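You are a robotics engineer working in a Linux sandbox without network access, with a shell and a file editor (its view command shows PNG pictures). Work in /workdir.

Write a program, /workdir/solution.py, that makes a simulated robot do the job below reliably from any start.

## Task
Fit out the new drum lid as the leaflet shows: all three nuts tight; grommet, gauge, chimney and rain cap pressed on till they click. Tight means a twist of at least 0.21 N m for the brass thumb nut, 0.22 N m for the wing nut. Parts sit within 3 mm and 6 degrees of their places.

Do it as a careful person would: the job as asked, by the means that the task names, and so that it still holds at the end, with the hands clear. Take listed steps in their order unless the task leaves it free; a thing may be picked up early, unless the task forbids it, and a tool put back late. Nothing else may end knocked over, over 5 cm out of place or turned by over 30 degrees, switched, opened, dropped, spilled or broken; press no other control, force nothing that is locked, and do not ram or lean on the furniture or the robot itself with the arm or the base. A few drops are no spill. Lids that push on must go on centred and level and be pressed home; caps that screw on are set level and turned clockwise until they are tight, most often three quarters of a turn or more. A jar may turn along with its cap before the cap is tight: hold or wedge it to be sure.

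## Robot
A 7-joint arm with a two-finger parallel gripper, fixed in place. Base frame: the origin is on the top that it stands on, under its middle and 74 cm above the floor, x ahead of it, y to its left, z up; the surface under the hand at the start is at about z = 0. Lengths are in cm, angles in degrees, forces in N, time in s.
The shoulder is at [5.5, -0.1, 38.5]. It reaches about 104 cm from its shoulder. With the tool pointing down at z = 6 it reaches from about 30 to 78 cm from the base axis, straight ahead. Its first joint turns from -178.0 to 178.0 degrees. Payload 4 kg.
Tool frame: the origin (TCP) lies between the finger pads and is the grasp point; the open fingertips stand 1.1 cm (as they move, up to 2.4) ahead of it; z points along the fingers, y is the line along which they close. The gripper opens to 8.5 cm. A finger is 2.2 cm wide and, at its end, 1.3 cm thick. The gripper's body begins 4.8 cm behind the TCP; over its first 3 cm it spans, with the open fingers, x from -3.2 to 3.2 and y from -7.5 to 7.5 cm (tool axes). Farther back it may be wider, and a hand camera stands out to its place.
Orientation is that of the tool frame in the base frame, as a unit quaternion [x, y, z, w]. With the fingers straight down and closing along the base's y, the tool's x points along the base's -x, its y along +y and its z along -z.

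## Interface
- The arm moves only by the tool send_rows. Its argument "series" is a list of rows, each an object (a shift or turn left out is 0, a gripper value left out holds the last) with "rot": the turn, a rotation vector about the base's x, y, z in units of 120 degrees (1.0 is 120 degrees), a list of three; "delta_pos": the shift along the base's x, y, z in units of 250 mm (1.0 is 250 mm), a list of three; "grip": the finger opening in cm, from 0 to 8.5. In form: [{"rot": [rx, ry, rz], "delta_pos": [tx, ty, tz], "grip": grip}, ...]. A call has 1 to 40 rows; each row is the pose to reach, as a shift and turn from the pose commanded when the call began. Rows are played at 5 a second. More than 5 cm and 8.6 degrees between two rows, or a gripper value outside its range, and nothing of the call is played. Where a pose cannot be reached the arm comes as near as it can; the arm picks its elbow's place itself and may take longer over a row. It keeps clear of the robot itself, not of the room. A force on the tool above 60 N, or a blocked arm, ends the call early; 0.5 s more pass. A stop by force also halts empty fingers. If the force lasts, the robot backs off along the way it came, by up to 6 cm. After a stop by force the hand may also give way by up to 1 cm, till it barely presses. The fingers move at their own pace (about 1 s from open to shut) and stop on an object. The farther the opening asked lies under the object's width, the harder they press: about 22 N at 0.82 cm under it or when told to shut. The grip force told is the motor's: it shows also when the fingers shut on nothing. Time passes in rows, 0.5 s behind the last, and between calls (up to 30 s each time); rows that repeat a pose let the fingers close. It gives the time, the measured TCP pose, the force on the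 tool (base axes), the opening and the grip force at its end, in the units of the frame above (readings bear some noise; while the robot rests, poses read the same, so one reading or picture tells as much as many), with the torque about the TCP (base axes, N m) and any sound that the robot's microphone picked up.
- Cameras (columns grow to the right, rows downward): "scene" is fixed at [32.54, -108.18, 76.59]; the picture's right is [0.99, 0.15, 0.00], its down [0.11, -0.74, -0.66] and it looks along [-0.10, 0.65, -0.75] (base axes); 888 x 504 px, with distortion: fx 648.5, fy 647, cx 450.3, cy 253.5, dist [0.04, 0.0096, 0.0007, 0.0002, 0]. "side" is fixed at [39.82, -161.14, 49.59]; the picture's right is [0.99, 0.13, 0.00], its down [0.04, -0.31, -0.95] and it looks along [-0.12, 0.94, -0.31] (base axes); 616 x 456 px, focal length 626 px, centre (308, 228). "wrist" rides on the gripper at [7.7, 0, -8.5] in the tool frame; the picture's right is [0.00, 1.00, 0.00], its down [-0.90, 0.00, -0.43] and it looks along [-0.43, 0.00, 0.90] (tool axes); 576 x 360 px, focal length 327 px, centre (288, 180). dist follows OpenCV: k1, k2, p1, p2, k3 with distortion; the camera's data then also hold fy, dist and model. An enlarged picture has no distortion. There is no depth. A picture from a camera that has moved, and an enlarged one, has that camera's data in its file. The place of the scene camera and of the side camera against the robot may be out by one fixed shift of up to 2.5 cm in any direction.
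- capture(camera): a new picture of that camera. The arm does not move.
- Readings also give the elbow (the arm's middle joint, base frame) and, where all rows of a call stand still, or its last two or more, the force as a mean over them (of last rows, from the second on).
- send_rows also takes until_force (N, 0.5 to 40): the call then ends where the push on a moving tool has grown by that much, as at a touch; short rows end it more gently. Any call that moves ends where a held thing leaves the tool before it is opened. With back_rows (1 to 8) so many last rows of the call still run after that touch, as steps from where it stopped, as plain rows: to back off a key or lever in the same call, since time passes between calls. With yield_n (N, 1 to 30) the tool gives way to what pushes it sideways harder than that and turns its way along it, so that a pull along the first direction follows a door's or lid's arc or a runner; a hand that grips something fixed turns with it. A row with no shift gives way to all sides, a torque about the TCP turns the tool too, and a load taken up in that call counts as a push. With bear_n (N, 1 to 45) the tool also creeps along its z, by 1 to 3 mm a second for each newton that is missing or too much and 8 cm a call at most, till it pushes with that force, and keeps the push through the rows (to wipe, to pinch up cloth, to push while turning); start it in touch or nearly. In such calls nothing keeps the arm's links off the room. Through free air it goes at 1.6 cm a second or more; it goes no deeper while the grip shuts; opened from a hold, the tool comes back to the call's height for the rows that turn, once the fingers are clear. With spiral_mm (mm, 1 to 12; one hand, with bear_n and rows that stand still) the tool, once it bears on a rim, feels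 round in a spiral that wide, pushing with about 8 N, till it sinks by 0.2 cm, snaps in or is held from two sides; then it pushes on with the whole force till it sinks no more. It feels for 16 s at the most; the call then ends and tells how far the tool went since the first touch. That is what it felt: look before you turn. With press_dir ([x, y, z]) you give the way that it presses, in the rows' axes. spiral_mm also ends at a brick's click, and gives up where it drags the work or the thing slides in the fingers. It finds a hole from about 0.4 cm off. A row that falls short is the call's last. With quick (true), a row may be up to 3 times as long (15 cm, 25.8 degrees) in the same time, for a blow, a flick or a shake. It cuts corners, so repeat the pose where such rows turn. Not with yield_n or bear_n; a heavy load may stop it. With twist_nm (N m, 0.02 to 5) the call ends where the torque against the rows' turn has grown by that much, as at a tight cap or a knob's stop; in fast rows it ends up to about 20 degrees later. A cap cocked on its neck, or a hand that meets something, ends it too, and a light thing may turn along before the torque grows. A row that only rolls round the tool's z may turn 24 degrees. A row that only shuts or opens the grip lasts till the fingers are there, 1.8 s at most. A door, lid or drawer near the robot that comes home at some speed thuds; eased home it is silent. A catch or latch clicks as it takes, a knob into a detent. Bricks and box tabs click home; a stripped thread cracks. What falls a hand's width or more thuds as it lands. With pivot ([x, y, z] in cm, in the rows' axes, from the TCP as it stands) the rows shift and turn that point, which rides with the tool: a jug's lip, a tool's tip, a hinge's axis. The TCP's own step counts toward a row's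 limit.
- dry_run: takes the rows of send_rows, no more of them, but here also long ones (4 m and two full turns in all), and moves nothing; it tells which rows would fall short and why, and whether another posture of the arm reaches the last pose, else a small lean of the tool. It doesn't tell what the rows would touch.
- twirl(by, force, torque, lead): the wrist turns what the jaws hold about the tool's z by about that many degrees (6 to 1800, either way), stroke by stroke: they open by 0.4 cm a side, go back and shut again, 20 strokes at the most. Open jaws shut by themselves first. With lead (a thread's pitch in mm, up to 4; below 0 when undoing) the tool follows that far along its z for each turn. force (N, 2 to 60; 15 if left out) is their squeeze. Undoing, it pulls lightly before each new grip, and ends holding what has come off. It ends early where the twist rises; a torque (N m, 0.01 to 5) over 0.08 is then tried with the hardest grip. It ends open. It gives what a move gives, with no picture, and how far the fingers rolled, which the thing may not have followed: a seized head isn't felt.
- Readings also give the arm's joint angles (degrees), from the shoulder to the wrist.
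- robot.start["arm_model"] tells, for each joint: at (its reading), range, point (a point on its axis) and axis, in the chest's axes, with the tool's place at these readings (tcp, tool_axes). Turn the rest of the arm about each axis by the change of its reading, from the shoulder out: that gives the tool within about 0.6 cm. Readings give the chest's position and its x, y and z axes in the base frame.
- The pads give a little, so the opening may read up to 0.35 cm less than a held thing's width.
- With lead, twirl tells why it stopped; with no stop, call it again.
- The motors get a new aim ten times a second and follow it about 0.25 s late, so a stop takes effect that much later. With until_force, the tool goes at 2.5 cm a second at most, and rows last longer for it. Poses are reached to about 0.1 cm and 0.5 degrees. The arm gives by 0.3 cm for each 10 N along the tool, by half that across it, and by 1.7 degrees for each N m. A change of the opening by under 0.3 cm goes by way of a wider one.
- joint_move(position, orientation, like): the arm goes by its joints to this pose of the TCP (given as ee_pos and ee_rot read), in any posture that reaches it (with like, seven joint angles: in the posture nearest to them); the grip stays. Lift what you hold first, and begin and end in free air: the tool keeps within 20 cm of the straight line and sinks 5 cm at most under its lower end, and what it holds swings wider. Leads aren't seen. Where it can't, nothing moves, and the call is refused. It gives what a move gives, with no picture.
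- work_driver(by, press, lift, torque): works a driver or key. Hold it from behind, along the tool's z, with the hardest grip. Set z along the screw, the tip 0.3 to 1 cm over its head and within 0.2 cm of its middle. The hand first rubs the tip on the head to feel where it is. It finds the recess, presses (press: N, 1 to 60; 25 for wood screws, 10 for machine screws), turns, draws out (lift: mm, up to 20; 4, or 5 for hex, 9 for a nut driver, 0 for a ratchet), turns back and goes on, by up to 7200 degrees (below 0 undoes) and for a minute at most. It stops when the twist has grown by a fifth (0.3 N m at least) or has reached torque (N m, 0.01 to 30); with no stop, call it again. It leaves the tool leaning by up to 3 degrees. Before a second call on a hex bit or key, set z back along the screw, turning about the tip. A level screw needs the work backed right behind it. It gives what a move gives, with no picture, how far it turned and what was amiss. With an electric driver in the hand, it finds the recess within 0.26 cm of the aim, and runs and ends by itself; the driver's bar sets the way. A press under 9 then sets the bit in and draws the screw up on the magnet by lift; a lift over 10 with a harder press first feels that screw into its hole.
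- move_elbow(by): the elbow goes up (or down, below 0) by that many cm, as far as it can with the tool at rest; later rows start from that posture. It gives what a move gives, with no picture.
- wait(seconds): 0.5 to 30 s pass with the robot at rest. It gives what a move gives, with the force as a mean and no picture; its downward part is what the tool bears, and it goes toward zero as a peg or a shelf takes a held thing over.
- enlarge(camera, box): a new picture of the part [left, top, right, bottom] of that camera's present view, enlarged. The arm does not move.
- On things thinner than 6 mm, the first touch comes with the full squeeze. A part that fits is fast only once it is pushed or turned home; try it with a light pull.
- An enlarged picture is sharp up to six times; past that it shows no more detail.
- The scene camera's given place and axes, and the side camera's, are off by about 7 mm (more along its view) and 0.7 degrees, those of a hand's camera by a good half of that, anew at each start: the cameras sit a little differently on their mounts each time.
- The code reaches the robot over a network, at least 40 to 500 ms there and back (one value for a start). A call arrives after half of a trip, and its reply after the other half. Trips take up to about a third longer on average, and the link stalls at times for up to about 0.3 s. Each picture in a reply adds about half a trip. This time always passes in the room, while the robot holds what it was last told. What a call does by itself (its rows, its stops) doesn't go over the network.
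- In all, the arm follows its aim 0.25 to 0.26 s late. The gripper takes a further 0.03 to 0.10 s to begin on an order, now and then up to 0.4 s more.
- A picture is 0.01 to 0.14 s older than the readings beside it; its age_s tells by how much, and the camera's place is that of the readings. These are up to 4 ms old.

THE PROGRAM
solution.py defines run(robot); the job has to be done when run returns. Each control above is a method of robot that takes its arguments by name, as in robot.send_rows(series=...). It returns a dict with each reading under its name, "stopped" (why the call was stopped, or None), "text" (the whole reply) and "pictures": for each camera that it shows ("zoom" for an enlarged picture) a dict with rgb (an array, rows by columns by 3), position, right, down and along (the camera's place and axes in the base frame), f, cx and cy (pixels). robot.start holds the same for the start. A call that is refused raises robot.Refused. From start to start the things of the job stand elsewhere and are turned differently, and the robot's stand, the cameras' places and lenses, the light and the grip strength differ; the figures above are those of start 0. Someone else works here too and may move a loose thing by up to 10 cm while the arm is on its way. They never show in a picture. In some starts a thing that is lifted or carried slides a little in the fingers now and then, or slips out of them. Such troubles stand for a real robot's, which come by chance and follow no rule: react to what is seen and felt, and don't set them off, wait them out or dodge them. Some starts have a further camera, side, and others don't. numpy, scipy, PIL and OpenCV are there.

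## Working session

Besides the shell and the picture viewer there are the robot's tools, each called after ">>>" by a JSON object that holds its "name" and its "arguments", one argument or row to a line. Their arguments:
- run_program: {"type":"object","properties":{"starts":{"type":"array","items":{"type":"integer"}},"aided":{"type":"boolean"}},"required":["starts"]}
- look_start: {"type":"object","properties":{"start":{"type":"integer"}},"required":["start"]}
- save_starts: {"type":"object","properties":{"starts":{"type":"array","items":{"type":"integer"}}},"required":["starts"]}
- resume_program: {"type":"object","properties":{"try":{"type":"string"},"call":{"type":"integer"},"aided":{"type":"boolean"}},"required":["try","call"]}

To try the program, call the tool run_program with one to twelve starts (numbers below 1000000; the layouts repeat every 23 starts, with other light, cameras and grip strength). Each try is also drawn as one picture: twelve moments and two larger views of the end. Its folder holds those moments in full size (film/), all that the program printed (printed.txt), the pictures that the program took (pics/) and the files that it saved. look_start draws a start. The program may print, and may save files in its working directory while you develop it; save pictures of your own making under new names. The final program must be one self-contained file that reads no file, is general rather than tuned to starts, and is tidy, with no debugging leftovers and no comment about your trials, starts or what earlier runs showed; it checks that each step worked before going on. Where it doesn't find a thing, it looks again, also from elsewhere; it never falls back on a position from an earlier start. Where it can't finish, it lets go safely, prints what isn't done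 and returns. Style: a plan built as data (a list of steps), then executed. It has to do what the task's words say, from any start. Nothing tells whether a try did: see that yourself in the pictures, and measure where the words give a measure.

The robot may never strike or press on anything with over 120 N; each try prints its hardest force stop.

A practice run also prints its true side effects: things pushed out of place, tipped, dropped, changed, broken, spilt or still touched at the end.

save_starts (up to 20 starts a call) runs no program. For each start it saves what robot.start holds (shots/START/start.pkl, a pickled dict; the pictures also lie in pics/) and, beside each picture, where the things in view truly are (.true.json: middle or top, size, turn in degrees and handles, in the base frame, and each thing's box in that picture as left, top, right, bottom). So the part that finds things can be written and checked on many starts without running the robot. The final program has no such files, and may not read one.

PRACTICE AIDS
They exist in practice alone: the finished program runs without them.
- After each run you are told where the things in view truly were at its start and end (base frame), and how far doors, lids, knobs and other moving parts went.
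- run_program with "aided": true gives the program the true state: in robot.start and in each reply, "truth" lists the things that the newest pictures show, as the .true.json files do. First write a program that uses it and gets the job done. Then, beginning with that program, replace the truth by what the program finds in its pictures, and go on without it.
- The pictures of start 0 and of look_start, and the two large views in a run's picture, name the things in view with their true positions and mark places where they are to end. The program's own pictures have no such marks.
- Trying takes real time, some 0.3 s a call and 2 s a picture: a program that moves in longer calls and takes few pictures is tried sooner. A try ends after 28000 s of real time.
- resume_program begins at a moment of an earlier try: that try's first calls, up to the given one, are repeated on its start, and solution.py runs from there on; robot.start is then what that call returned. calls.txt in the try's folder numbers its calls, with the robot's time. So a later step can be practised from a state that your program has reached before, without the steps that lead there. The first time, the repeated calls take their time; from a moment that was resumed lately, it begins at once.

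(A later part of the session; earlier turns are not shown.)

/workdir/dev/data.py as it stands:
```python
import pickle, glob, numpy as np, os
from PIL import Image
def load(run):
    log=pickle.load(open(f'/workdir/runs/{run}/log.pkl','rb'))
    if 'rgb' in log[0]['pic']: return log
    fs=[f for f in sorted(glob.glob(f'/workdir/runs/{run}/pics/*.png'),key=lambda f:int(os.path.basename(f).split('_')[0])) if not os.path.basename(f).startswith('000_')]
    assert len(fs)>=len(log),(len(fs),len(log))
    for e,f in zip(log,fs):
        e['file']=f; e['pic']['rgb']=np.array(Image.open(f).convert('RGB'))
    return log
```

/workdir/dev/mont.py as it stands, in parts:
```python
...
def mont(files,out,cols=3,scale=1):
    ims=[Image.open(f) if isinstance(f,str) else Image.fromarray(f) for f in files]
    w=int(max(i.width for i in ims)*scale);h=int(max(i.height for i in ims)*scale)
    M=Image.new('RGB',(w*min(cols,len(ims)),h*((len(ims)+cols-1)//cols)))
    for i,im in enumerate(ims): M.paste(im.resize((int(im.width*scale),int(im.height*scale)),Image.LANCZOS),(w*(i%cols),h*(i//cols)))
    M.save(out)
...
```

View /tmp/a.png

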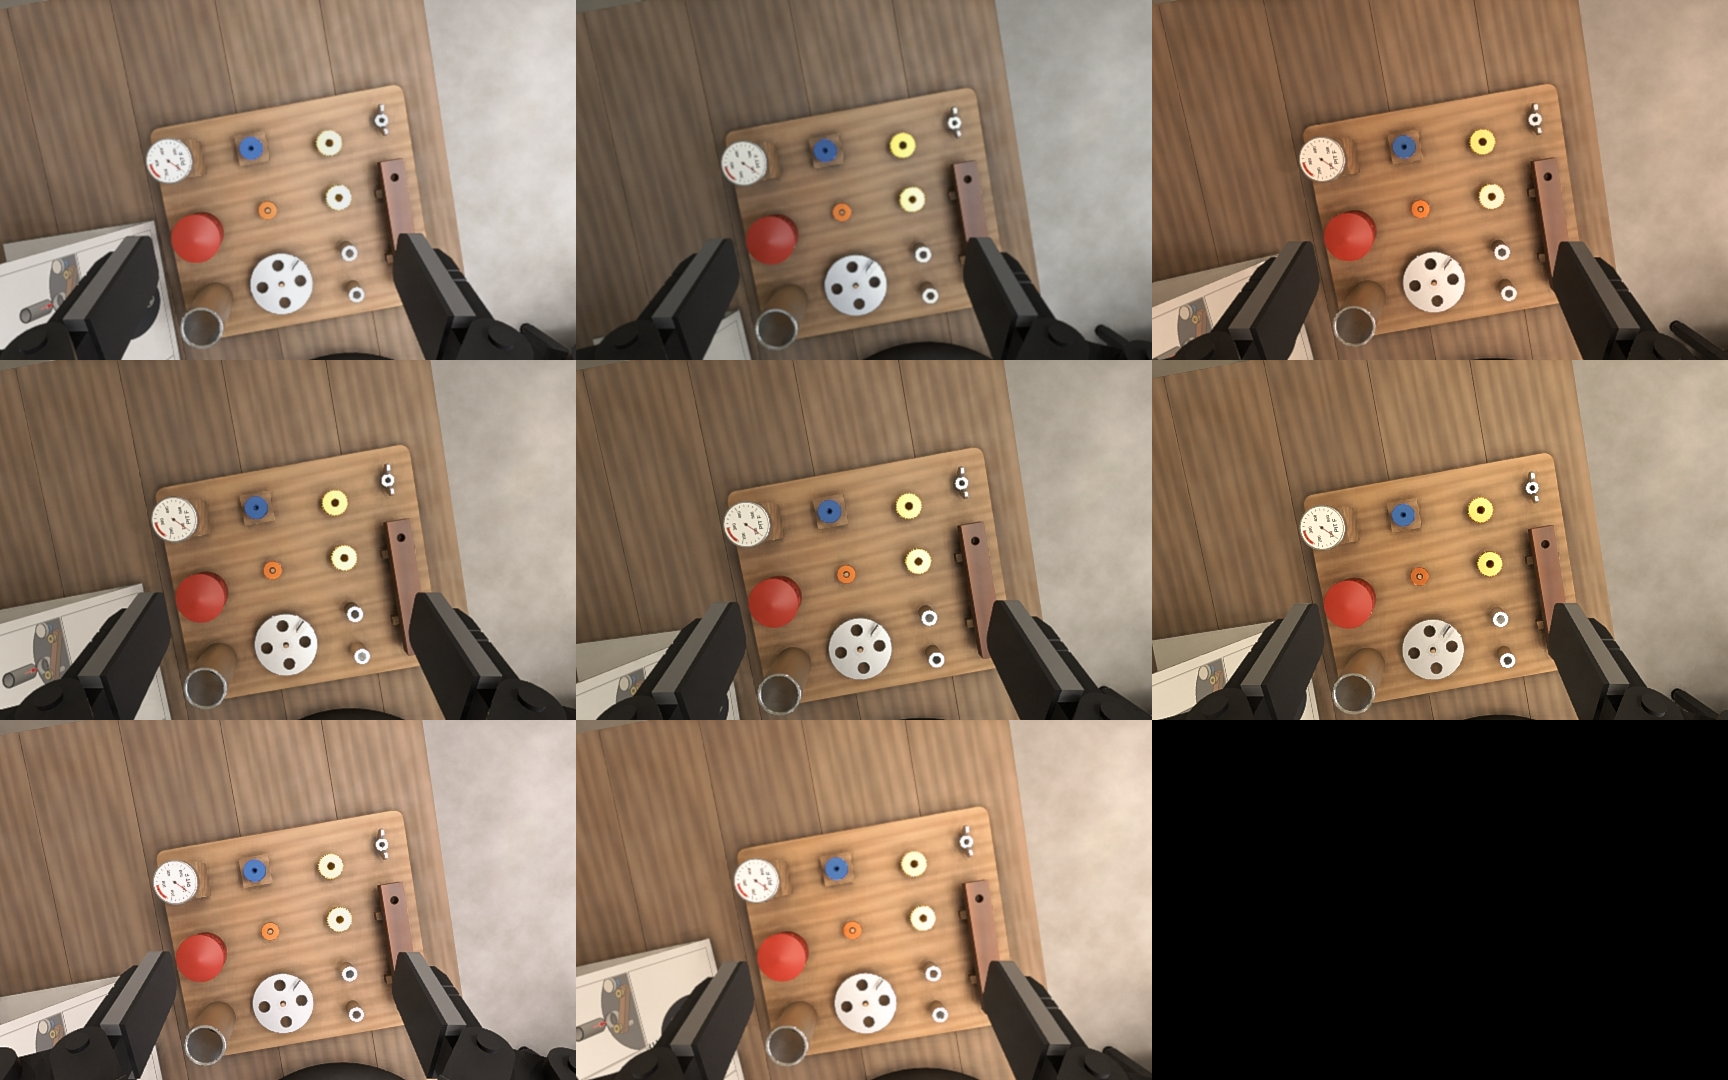

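View /tmp/b.png

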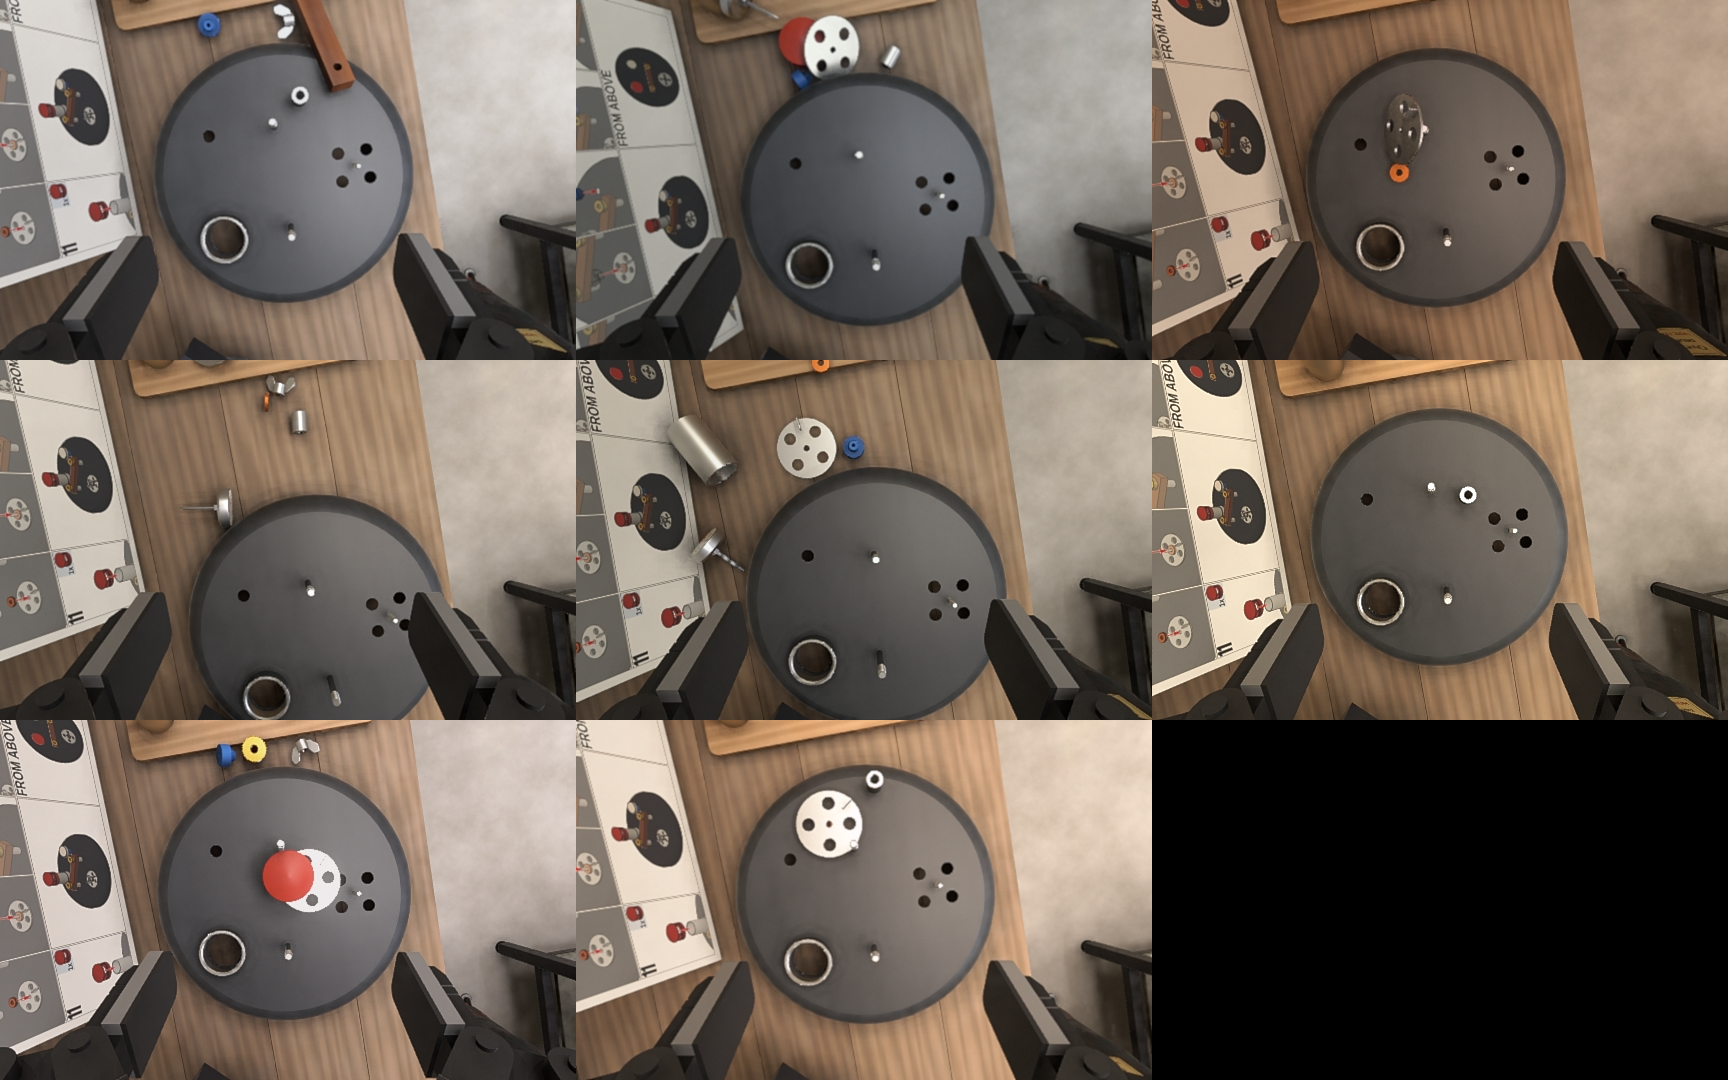

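```bash
cd /workdir/dev; python3 -c "
from data import *; from mont import mont
D={s:load(f'010_start{s}') for s in range(1,9)}
names='spacer handle thumb disc washer wing grommet gauge chimney cap'.split()
for k,ns in enumerate((names[:5],names[5:])):
  ims=[]
  for n in ns:
    c=[s for s in D if any(e['tag']=='carried '+n for e in D[s])]
    for s in (c+c)[:2]:
      for t in ('near1','near2','carried'):
        ims.append([e for e in D[s] if e['tag']==t+' '+n][0]['pic']['rgb'])
  mont(ims,f'/tmp/c{k}.png',6,.55)
"
```

```text
(no output)
```

View /tmp/c0.png

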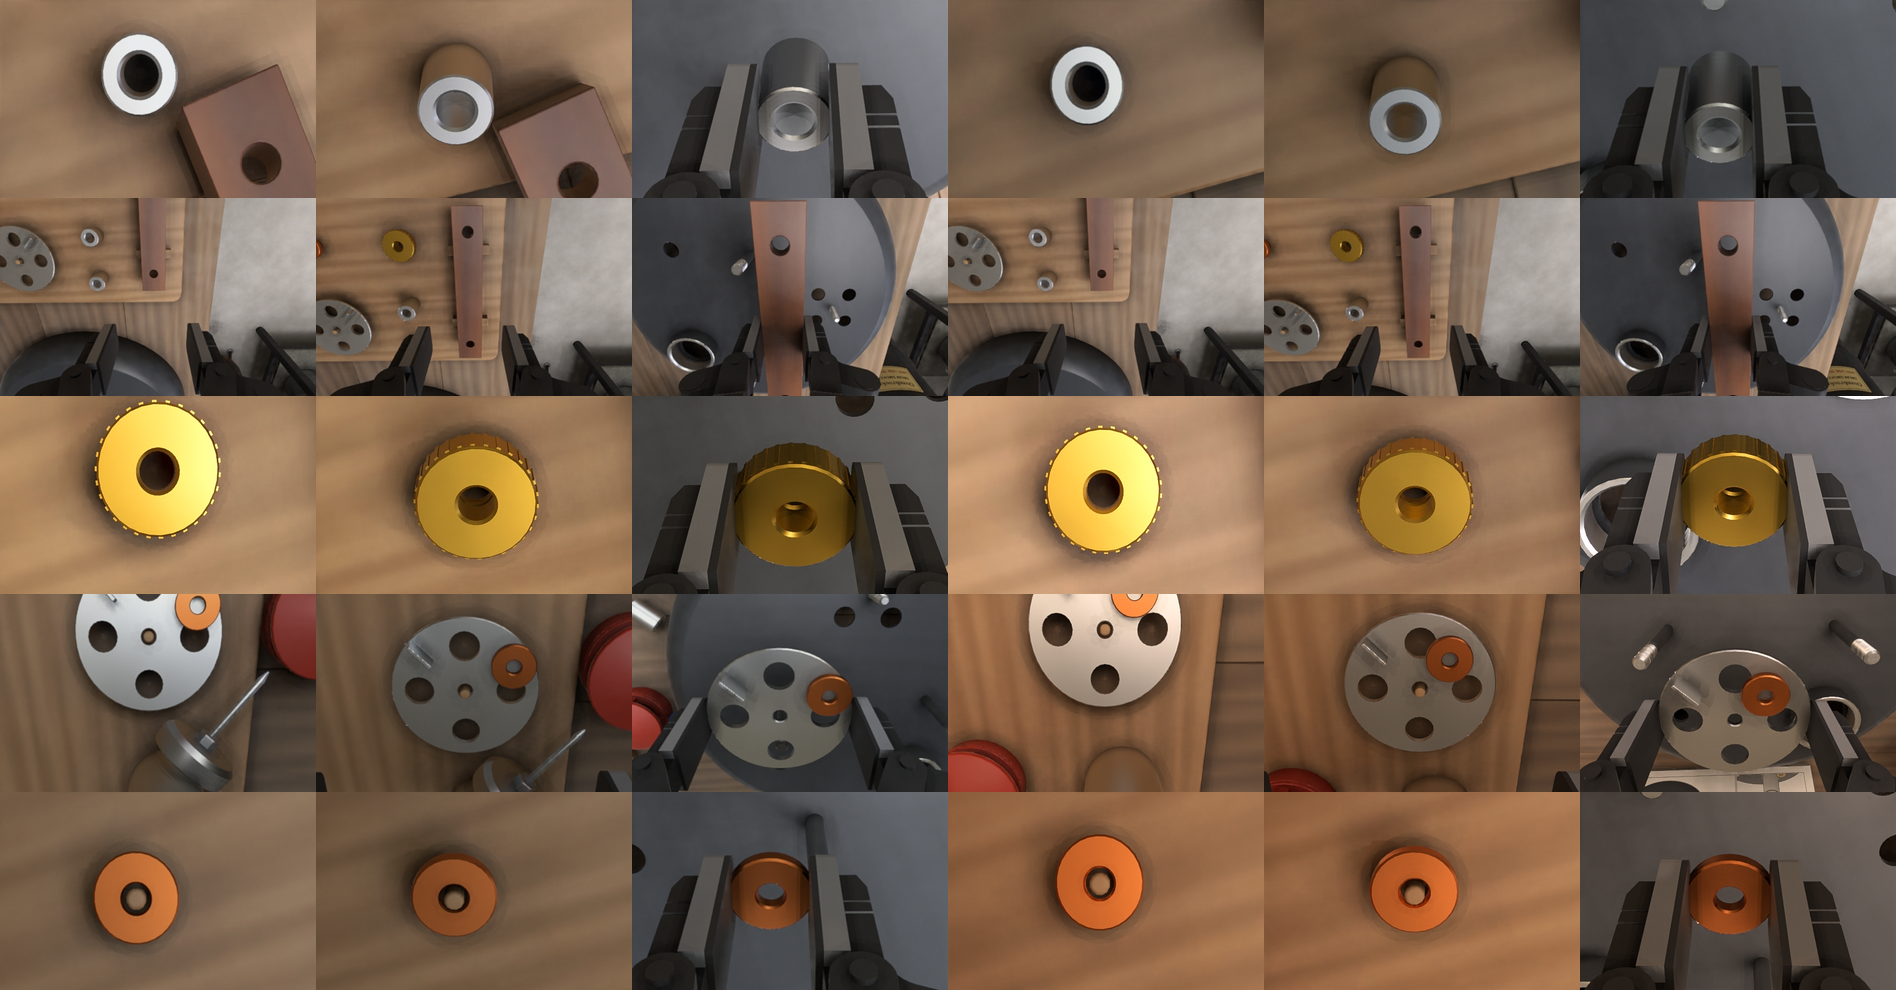

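View /tmp/c1.png

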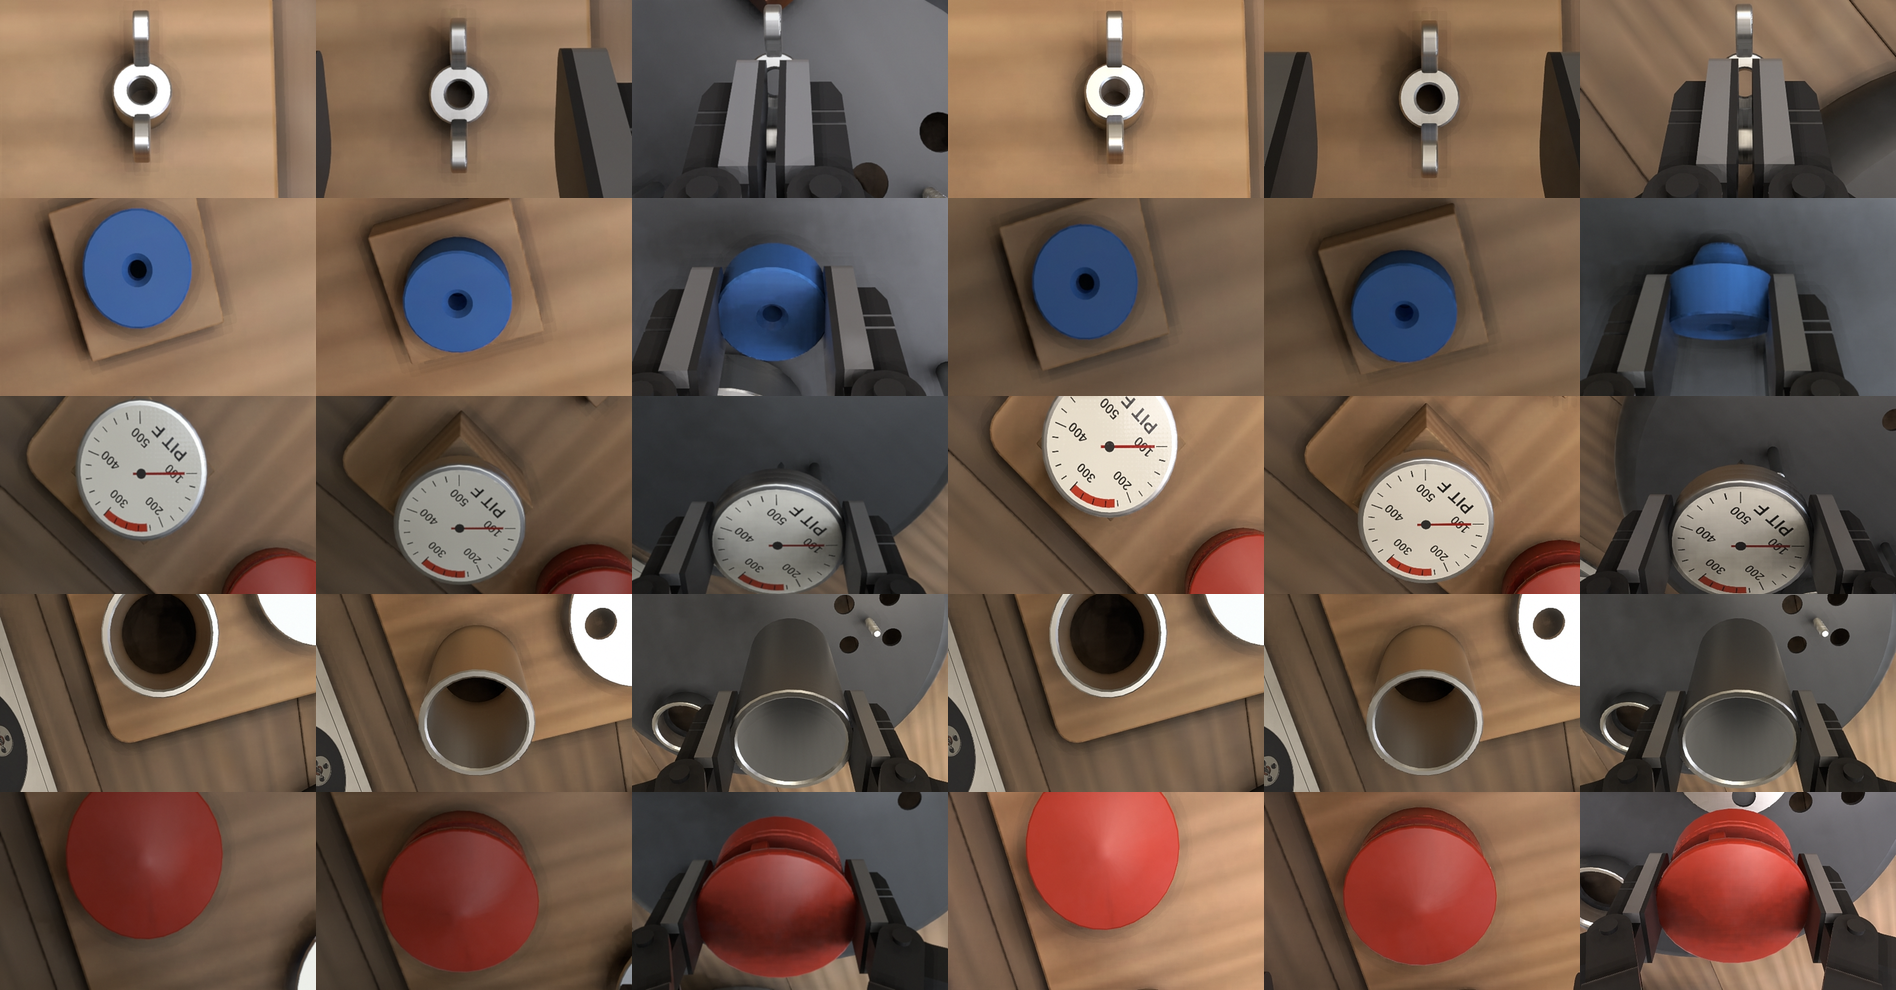

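```bash
cd /workdir/dev; python3 -c "
from data import *
for s in range(1,9):
    L=load(f'010_start{s}'); last=None
    for e in L:
        for t in e['truth'] or []:
            if t['name']=='new drum lid':
                c=(t['centre'][:2],t['yaw'])
                if c!=last: print(s,e['t'],e['tag'],c)
                last=c
"; cd ..; grep -h -i -E "left the tool|force" runs/010_start*/trace.txt | cut -c1-220; for s in 1 2 4 5 6 7 8; do echo == $s; grep -v "^back" runs/010_start$s/printed.txt | cut -c1-90; done; grep -i twirl runs/009_start23/calls.txt | head; grep -i -E "stroke" runs/009_start23/printed.txt | head -5 | cut -c1-300
```

```text
1 4.7  ([13.9, -33.3], -46.0)
2 4.6  ([14.6, -34.7], -45.0)
2 58.7 carried grommet ([12.0, -32.4], -46.0)
3 4.7  ([14.3, -31.7], -44.0)
4 4.9  ([14.8, -33.7], -40.0)
4 42.8 carried grommet ([5.8, -26.5], -42.0)
5 4.6  ([14.9, -32.6], -49.0)
5 95.0 carried grommet ([9.3, -27.4], -52.0)
6 4.8  ([14.5, -33.4], -46.0)
7 5.0  ([15.5, -33.7], -51.0)
8 5.1  ([15.1, -33.2], -44.0)
send_rows 5 {} t 54.2 [41.44, -42.79, 17.63] F [-0.2, 0.4, -0.3] [-0.02, 0.0, 0.0] g 0.04 20.9 [-49.1, 46.4, 2.1, 80.5, -1.5, 53.3, -8.8]  stopped in row 5: the held thing left the tool; the commande []
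send_rows 5 {} t 66.6 [53.86, -55.08, 18.07] F [0.2, -0.3, 0.1] [0.02, -0.02, 0.02] g 0.0 18.5 [-48.7, 80.3, 12.6, 2.9, -12.3, 96.4, -41.0]  stopped in row 5: the held thing left the tool; the commande []
== 1
lifted handle g 2.61 slide [0.02 0.06 0.  ] tilt 0
carried handle g 2.61 slide [0.03 0.04 0.03] tilt 1
  STOP 54.2 [ 41.44 -42.79  17.63] stopped in row 5: the held thing left the tool; th
lifted chimney g 0.04 slide [-0.27 -0.17  9.9 ] tilt 0
  STOP 66.6 [ 53.86 -55.08  18.07] stopped in row 5: the held thing left the tool; th
lifted gauge g 0.0 slide [0.01 0.15 9.54] tilt 0
lifted wing g 0.4 slide [0.31 0.05 0.2 ] tilt 0
carried wing g 0.4 slide [0.34 0.08 0.21] tilt 0
lifted grommet g 2.45 slide [ 0.04 -0.   -0.  ] tilt 0
carried grommet g 2.45 slide [ 0.09  0.01 -0.06] tilt 1
lifted spacer g 1.67 slide [ 0.11  0.6  -0.03] tilt 1
carried spacer g 1.67 slide [0.01 0.58 0.04] tilt 0
== 2
lifted gauge g 4.61 slide [0.01 0.05 0.05] tilt 1
carried gauge g 4.61 slide [-0.08  0.05  0.  ] tilt 0
lifted grommet g 2.49 slide [ 0.01  0.08 -0.01] tilt 0
carried grommet g 2.42 slide [ 0.5   0.04 -0.2 ] tilt 38
lifted cap g 5.56 slide [-0.    0.04  0.  ] tilt 0
carried cap g 5.56 slide [ 0.03 -0.   -0.04] tilt 0
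lifted spacer g 1.67 slide [-0.04  0.01  0.03] tilt 1
carried spacer g 1.67 slide [-0.09 -0.03  0.01] tilt 1
lifted washer g 2.07 slide [-0.01 -0.09 -0.02] tilt 1
carried washer g 2.07 slide [0.03 0.02 0.06] tilt 0
lifted disc g 7.41 slide [0.06 0.04 0.03] tilt 1
carried disc g 7.41 slide [0.13 0.01 0.04] tilt 1
== 4
lifted grommet g 2.48 slide [ 0.01  0.09 -0.06] tilt 0
carried grommet g 2.38 slide [ 0.81  0.01 -0.71] tilt 30
lifted spacer g 1.67 slide [-0.01 -0.09 -0.03] tilt 0
carried spacer g 1.67 slide [ 0.05 -0.04 -0.04] tilt 0
lifted gauge g 4.66 slide [-0.16  0.08  0.04] tilt 0
carried gauge g 4.66 slide [-0.21  0.04  0.05] tilt 0
lifted wing g 0.39 slide [0.22 0.03 0.18] tilt 0
carried wing g 0.39 slide [0.23 0.12 0.14] tilt 1
lifted washer g 0.38 slide [-0.03 -0.1   0.05] tilt 89
carried washer g 0.38 slide [-0.   -0.2   0.07] tilt 89
MOVED handle [[28.1, -63.4, 2.8]]
== 5
lifted chimney g 4.26 slide [-0.05 -0.06  0.51] tilt 0
carried chimney g 4.26 slide [-0.02 -0.05  0.5 ] tilt 0
lifted thumb g 2.8 slide [-0.05  0.02  0.02] tilt 1
carried thumb g 2.8 slide [0.09 0.02 0.07] tilt 1
lifted washer g 2.05 slide [-0.01 -0.06  0.02] tilt 0
carried washer g 2.05 slide [ 0.02 -0.04  0.05] tilt 1
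lifted grommet g 2.52 slide [0.   0.04 0.04] tilt 0
carried grommet g 2.4 slide [ 0.07  0.05 -0.  ] tilt 2
lifted gauge g 4.66 slide [-0.12  0.01  0.05] tilt 1
carried gauge g 4.66 slide [-0.13 -0.02  0.09] tilt 0
lifted disc g 7.4 slide [0.04 0.02 0.06] tilt 0
carried disc g 7.4 slide [0.01 0.04 0.06] tilt 0
== 6
lifted gauge g 4.6 slide [-0.08 -0.12  0.09] tilt 0
carried gauge g 4.6 slide [-0.04 -0.21  0.02] tilt 1
lifted wing g 0.38 slide [0.25 0.01 0.09] tilt 0
carried wing g 0.38 slide [ 0.21 -0.02  0.22] tilt 0
lifted handle g 0.01 slide [-0.49  0.29  1.75] tilt 0
lifted washer g 0.0 slide [ 0.37 -0.7   7.04] tilt 20
lifted spacer g 1.68 slide [ 0.03  0.03 -0.04] tilt 1
carried spacer g 1.68 slide [0.08 0.07 0.01] tilt 0
MOVED disc [[37.8, -49.9, 3.0]]
== 7
lifted grommet g 2.46 slide [0.09 0.12 0.03] tilt 2
carried grommet g 2.46 slide [0.08 0.05 0.01] tilt 0
lifted wing g 0.42 slide [0.35 0.1  0.18] tilt 0
carried wing g 0.42 slide [0.35 0.04 0.26] tilt 0
lifted disc g 7.41 slide [0.07 0.03 0.04] tilt 0
carried disc g 7.41 slide [0.02 0.01 0.03] tilt 0
lifted thumb g 2.65 slide [ 0.07  0.07 -0.05] tilt 1
carried thumb g 2.65 slide [0.04 0.02 0.  ] tilt 1
lifted cap g 5.55 slide [-0.04 -0.06  0.04] tilt 0
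carried cap g 5.55 slide [ 0.01 -0.06  0.02] tilt 0
lifted handle g 0.01 slide [-0.23  0.02  1.16] tilt 0
== 8
lifted washer g 2.04 slide [0.09 0.03 0.  ] tilt 0
carried washer g 2.04 slide [0.08 0.08 0.01] tilt 0
lifted spacer g 1.73 slide [-0.02  0.07  0.01] tilt 0
carried spacer g 1.73 slide [-0.01  0.1   0.  ] tilt 1
lifted cap g 5.59 slide [-0.05  0.02 -0.01] tilt 0
carried cap g 5.59 slide [-0.03 -0.03  0.03] tilt 1
lifted disc g 7.38 slide [ 0.09 -0.07  0.02] tilt 0
carried disc g 7.38 slide [ 0.   -0.02  0.15] tilt 0
lifted grommet g 0.0 slide [-0.13  0.32  8.58] tilt 0
lifted wing g 0.39 slide [0.4  0.07 0.26] tilt 1
carried wing g 0.39 slide [0.34 0.1  0.23] tilt 1
77 161.7 s twirl
79 221.1 s twirl
81 280.8 s twirl
83 295.8 s twirl
twirl p [ 10.01 -27.44  11.44] err [0. 0. 0.]  F [-0.5, 0.2, 0.2] [0.02, -0.02, -0.03] g 4.4 0.0 t 161.7 {'mean force': [-0.22, -0.01, 0.05], 'fingers rolled': 720.0, 'strokes': 5}
twirl p [ 10.02 -27.36  11.24] err [0. 0. 0.]  F [1.2, 0.4, 0.0] [-0.01, -0.02, -0.02] g 4.4 0.0 t 221.1 {'mean force': [-0.03, -0.31, -0.21], 'fingers rolled': 720.0, 'strokes': 6}
twirl p [ 10.   -27.38  11.01] err [0. 0. 0.]  F [0.3, -0.1, 0.7] [0.0, 0.02, -0.02] g 4.45 0.1 t 280.8 {'mean force': [-0.05, 0.16, -0.15], 'fingers rolled': 720.0, 'strokes': 6}
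twirl p [  9.98 -27.3   11.02] err [0. 0. 0.] the twist at the wrist rose to the torque asked for F [0.2, 0.5, 0.1] [0.0, 0.01, 0.02] g 4.1 0.0 t 295.8 {'mean force': [0.11, -0.21, 0.13], 'fingers rolled': 55.0, 'strokes': 2}
strokes: 2
```

```bash
cd /workdir; python3 -c "
import pickle,json
s=pickle.load(open('shots/0/start.pkl','rb'))
print(s.keys()); print(json.dumps(s['arm_model'])); print({k:v for k,v in s['pictures']['scene'].items() if k!='rgb'}); print({k:v for k,v in s['pictures']['wrist'].items() if k!='rgb'})
for i in (1,2,3,4,5,6,7,8,9,11):
    s=pickle.load(open(f'shots/{i}/start.pkl','rb')); print(i,s['chest position'],s['pictures']['wrist']['f'],s['pictures']['scene']['position'],list(s['pictures']))
"
```

```text
dict_keys(['stopped', 'text', 't', 'ee_pos', 'ee_rot', 'ft_force', 'wrist_torque', 'grip_width', 'finger_force', 'joint angles', 'elbow', 'chest position', 'chest axes', 'pictures', 'arm_model'])
{"at": [-75.94, 22.81, 3.87, 94.1, -1.69, 63.13, -99.73], "range": [[-175.0, 175.0], [-126.0, 126.0], [-175.0, 175.0], [2.0, 145.0], [-175.0, 175.0], [-117.0, 117.0], [-175.0, 175.0]], "point": [[6.0, 0.0, -12.83], [5.48, -0.13, 0.0], [6.84, -8.2, 19.4], [9.45, -15.99, 38.77], [13.22, -34.2, 29.34], [14.83, -43.52, 24.56], [14.85, -43.52, 7.81]], "axis": [[0.0, 0.0, 1.0], [0.9701, 0.2429, 0.0], [-0.0942, 0.3761, -0.9218], [0.983, 0.1819, -0.0262], [-0.1507, 0.8793, 0.4517], [0.9856, 0.1689, 0.0001], [-0.0001, 0.0002, 1.0]], "slides": [false, false, false, false, false, false, false], "tcp": [14.85, -43.52, -6.39], "tool_axes": [[-1.0, 0.0001, -0.0001], [0.0001, 1.0, -0.0002], [0.0001, -0.0002, -1.0]]}
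{'position': array([  32.54, -108.18,   76.59]), 'right': array([0.9889, 0.1488, 0.    ]), 'down': array([ 0.1115, -0.7412, -0.6619]), 'along': array([-0.0985,  0.6546, -0.7496]), 'f': 648.5, 'cx': 450.3, 'cy': 253.5, 'fy': 647.0, 'dist': array([0.04  , 0.0096, 0.0007, 0.0002, 0.    ]), 'model': 'radial', 'age_s': 0.033}
{'position': array([  7.23, -43.49,  40.4 ]), 'right': array([ 4.e-04,  1.e+00, -9.e-04]), 'down': array([0.9027, 0.    , 0.4303]), 'along': array([ 0.4303, -0.001 , -0.9027]), 'f': 326.9, 'cx': 288.0, 'cy': 180.0, 'age_s': 0.016}
1 [0.0, 0.0, 38.47] 326.9 [  35.01 -115.81   67.36] ['scene', 'wrist', 'side']
2 [0.0, -0.02, 38.47] 326.9 [-48.01 -50.48  59.05] ['scene', 'wrist', 'side']
3 [0.01, -0.01, 38.5] 326.9 [  46.1  -113.25   65.11] ['scene', 'wrist', 'side']
4 [0.01, -0.02, 38.48] 326.9 [-39.19 -37.09  71.16] ['scene', 'wrist', 'side']
5 [-0.0, 0.02, 38.49] 326.9 [-41.23 -38.31  76.59] ['scene', 'wrist', 'side']
6 [0.01, -0.0, 38.48] 326.9 [-38.52 -36.59  72.77] ['scene', 'wrist', 'side']
7 [-0.01, -0.0, 38.47] 326.9 [  40.76 -139.2    93.63] ['scene', 'wrist', 'side']
8 [-0.02, -0.02, 38.48] 326.9 [-36.65 -18.    68.06] ['scene', 'wrist', 'side']
9 [-0.01, 0.0, 38.47] 326.9 [  50.48 -114.08   59.85] ['scene', 'wrist', 'side']
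11 [0.01, -0.0, 38.49] 326.9 [-42.9  -15.61  60.45] ['scene', 'wrist', 'side']
```

```bash
cd /workdir; for s in 2 4 5 1; do echo == $s; grep -B3 "carried grommet" runs/010_start$s/trace.txt | cut -c1-210; done; for s in 6 7; do echo == $s; grep -B5 "lifted handle" runs/010_start$s/trace.txt | cut -c1-230; done; echo; grep -B5 "lifted washer" runs/010_start6/trace.txt | cut -c1-230; echo;  grep -B5 "lifted grommet" runs/010_start8/trace.txt | cut -c1-230; echo;  grep -B5 "lifted washer" runs/010_start4/trace.txt | cut -c1-230; cd dev;  python3 -c "
from data import *; from mont import mont
D={s:load(f'010_start{s}') for s in (1,4,6,7,8)}
g=lambda s,t:[e for e in D[s] if e['tag']==t][0]['pic']['rgb']
mont([g(6,'near2 handle'),g(6,'lifted handle'),g(7,'lifted handle'),g(6,'near2 washer'),g(6,'lifted washer'),g(6,'near2 disc'),g(4,'near2 washer'),g(4,'lifted washer'),g(4,'near2 handle')],'/tmp/a.png',3,.8)"
```

```text
== 2
send_rows 5 {} t 54.5 [48.01, -60.63, 7.24] F [0.4, -0.1, -0.1] [-0.02, 0.01, 0.02] g 2.49 35.1 [-54.4, 89.0, 49.3, 1.6, -49.1, 89.5, -4.6]   ['out of reach, approached as far as the arm can']
picture 14 lifted grommet
send_rows 14 {} t 58.7 [18.52, -37.84, 7.65] F [4.8, -7.2, 5.5] [0.11, 0.11, 0.13] g 2.42 34.8 [-45.8, 50.4, 38.3, 117.5, -59.5, 33.8, 67.5]   []
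picture 15 carried grommet
== 4
send_rows 5 {} t 38.1 [47.9, -60.65, 5.9] F [0.2, -0.4, -0.6] [0.01, 0.01, 0.0] g 2.48 27.6 [-54.3, 89.8, 50.0, 2.6, -50.0, 88.1, -3.7]   ['out of reach, approached as far as the arm can']
picture 9 lifted grommet
send_rows 15 {} t 42.8 [15.61, -35.67, 6.92] F [9.5, -8.9, 18.4] [-0.34, -0.25, 0.05] g 2.38 27.2 [-52.2, 48.3, 32.8, 124.4, -68.2, 26.3, 81.0]   []
picture 10 carried grommet
== 5
send_rows 5 {} t 90.4 [48.11, -60.64, 8.28] F [-0.4, -0.1, -1.5] [0.01, -0.01, 0.03] g 2.52 41.4 [-53.5, 88.3, 83.4, 1.9, -83.1, 90.9, -4.4]   ['out of reach, approached as far as the arm can']
picture 24 lifted grommet
send_rows 16 {} t 95.0 [14.07, -32.5, 8.14] F [2.9, -3.9, -4.1] [-0.13, -0.12, 0.02] g 2.4 41.9 [-28.2, 78.1, 83.5, 130.0, -85.1, 77.9, 97.2]   []
picture 25 carried grommet
== 1
send_rows 5 {} t 103.6 [47.98, -60.67, 9.62] F [0.0, -0.1, -0.4] [0.01, 0.0, -0.03] g 2.45 25.7 [-54.4, 87.2, 58.3, 1.4, -58.2, 91.5, -4.3]   ['out of reach, approached as far as the arm can']
picture 25 lifted grommet
send_rows 16 {} t 108.4 [17.19, -30.54, 9.66] F [-0.5, -0.3, 0.6] [0.02, -0.03, -0.03] g 2.45 25.8 [-33.9, 49.4, 52.2, 131.1, -72.6, 38.8, 81.7]   []
picture 26 carried grommet
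== 6
picture 18 near2 handle
send_rows 7 {} t 76.8 [27.76, -62.75, 11.84] F [-0.4, 0.1, -0.5] [0.0, 0.04, -0.02] g 4.59 0.0 [-90.6, 90.2, -97.8, 49.8, -84.7, -95.7, 175.6]   ['out of reach, approached as far as the arm can']
send_rows 4 {} t 77.7 [27.79, -62.93, 9.92] F [-0.5, 0.0, 0.2] [0.01, -0.03, 0.02] g 4.59 0.0 [-90.6, 91.6, -97.0, 49.5, -84.1, -94.0, 175.3]   ['out of reach, approached as far as the arm can']
send_rows 2 {} t 79.3 [27.74, -62.9, 9.83] F [0.06, 0.05, -0.02] [0.02, 0.0, -0.01] g 0.01 20.9 [-90.6, 91.7, -96.9, 49.6, -84.1, -94.0, 175.3]   []
send_rows 3 {} t 80.5 [28.29, -63.05, 11.58] F [0.2, 0.8, 0.1] [-0.01, 0.03, -0.01] g 0.01 21.1 [-89.7, 90.0, -96.9, 48.2, -85.3, -94.9, 175.7]   ['out of reach, approached as far as the arm can']
picture 19 lifted handle
== 7
picture 33 near2 handle
send_rows 7 {} t 152.8 [27.7, -62.6, 11.06] F [0.4, -0.8, 0.9] [0.01, -0.03, 0.0] g 4.62 0.0 [-91.2, 88.5, -91.4, 50.5, -90.2, -91.9, 175.3]   ['out of reach, approached as far as the arm can']
send_rows 4 {} t 153.8 [27.75, -62.78, 9.32] F [-0.3, -0.2, 0.4] [0.0, 0.02, -0.02] g 4.62 0.1 [-91.0, 89.8, -90.6, 50.1, -89.6, -90.5, 175.5]   ['out of reach, approached as far as the arm can']
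send_rows 2 {} t 155.7 [27.76, -62.75, 9.28] F [0.01, 0.19, -0.14] [0.02, 0.01, 0.02] g 0.01 21.0 [-91.1, 89.8, -90.6, 50.2, -89.6, -90.4, 175.0]   []
send_rows 3 {} t 156.7 [27.93, -62.9, 10.44] F [-0.2, 0.3, -0.1] [-0.05, 0.01, 0.04] g 0.01 20.9 [-90.5, 90.5, -95.2, 49.3, -86.2, -93.4, 175.4]   ['out of reach, approached as far as the arm can']
picture 34 lifted handle

picture 21 near2 washer
send_rows 7 {} t 88.0 [42.34, -55.92, 4.32] F [0.83, -0.69, 5.67] [0.02, -0.02, 0.01] g 4.32 0.0 [-76.8, 94.0, -89.7, 49.0, -87.2, -87.0, 147.7]   []
send_rows 3 {} t 89.3 [42.33, -55.96, 4.35] F [-1.28, -0.27, 3.2] [0.03, -0.06, 0.03] g 4.28 0.3 [-76.8, 93.9, -89.6, 48.8, -87.3, -87.0, 147.9]   []
send_rows 2 {} t 91.0 [42.9, -55.83, 5.13] F [2.01, 0.89, 9.64] [0.14, -0.17, -0.11] g 0.0 31.4 [-76.4, 93.4, -90.0, 48.6, -87.7, -87.2, 148.0]   []
send_rows 4 {} t 92.5 [42.05, -55.86, 12.36] F [-0.4, 0.9, 0.6] [0.01, 0.04, 0.02] g 0.0 26.7 [-76.9, 87.6, -92.3, 49.0, -90.3, -93.3, 148.0]   []
picture 22 lifted washer

picture 28 near2 grommet
send_rows 6 {} t 136.7 [47.86, -60.59, 10.7] F [0.1, 0.3, 0.3] [-0.02, 0.02, -0.01] g 4.59 0.1 [-54.5, 86.3, 47.3, 1.6, -47.0, 92.2, -4.5]   ['out of reach, approached as far as the arm can']
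send_rows 4 {} t 139.1 [47.91, -60.64, 5.73] F [0.8, 0.3, 0.4] [0.0, -0.03, 0.01] g 4.59 0.0 [-54.5, 90.1, 51.0, 1.9, -51.1, 88.3, -3.7]   ['out of reach, approached as far as the arm can']
send_rows 2 {} t 141.0 [47.87, -60.63, 5.78] F [-0.2, 0.33, 0.06] [-0.05, 0.0, -0.05] g 0.0 23.7 [-54.6, 90.2, 51.0, 1.6, -51.2, 88.5, -3.8]   []
send_rows 4 {} t 143.8 [48.12, -60.44, 14.36] F [0.9, 0.4, -0.4] [-0.03, -0.01, 0.03] g 0.0 23.3 [-54.2, 83.5, 62.4, 1.4, -62.3, 95.0, -4.2]   []
picture 29 lifted grommet

picture 28 near2 washer
send_rows 7 {} t 124.1 [42.59, -56.05, 4.51] F [-0.16, -1.77, 4.74] [-0.07, 0.18, 0.04] g 4.24 1.2 [-75.0, 85.8, -67.9, 48.1, -107.9, -76.7, 150.0]   []
send_rows 3 {} t 125.4 [42.54, -56.03, 4.52] F [2.19, -2.96, 7.32] [-0.08, 0.13, 0.13] g 4.24 1.3 [-75.2, 85.9, -68.1, 48.2, -108.0, -76.6, 150.3]   []
send_rows 2 {} t 127.1 [42.6, -55.95, 4.61] F [0.99, -2.33, 8.73] [0.08, -0.11, 0.06] g 0.97 28.4 [-75.6, 85.8, -68.3, 48.7, -108.2, -76.3, 150.0]   []
send_rows 4 {} t 128.7 [42.25, -55.63, 12.46] F [0.5, -0.9, -0.1] [-0.03, -0.03, 0.01] g 0.38 24.7 [-76.1, 79.8, -71.6, 49.0, -110.1, -83.3, 150.1]   []
picture 29 lifted washer
```

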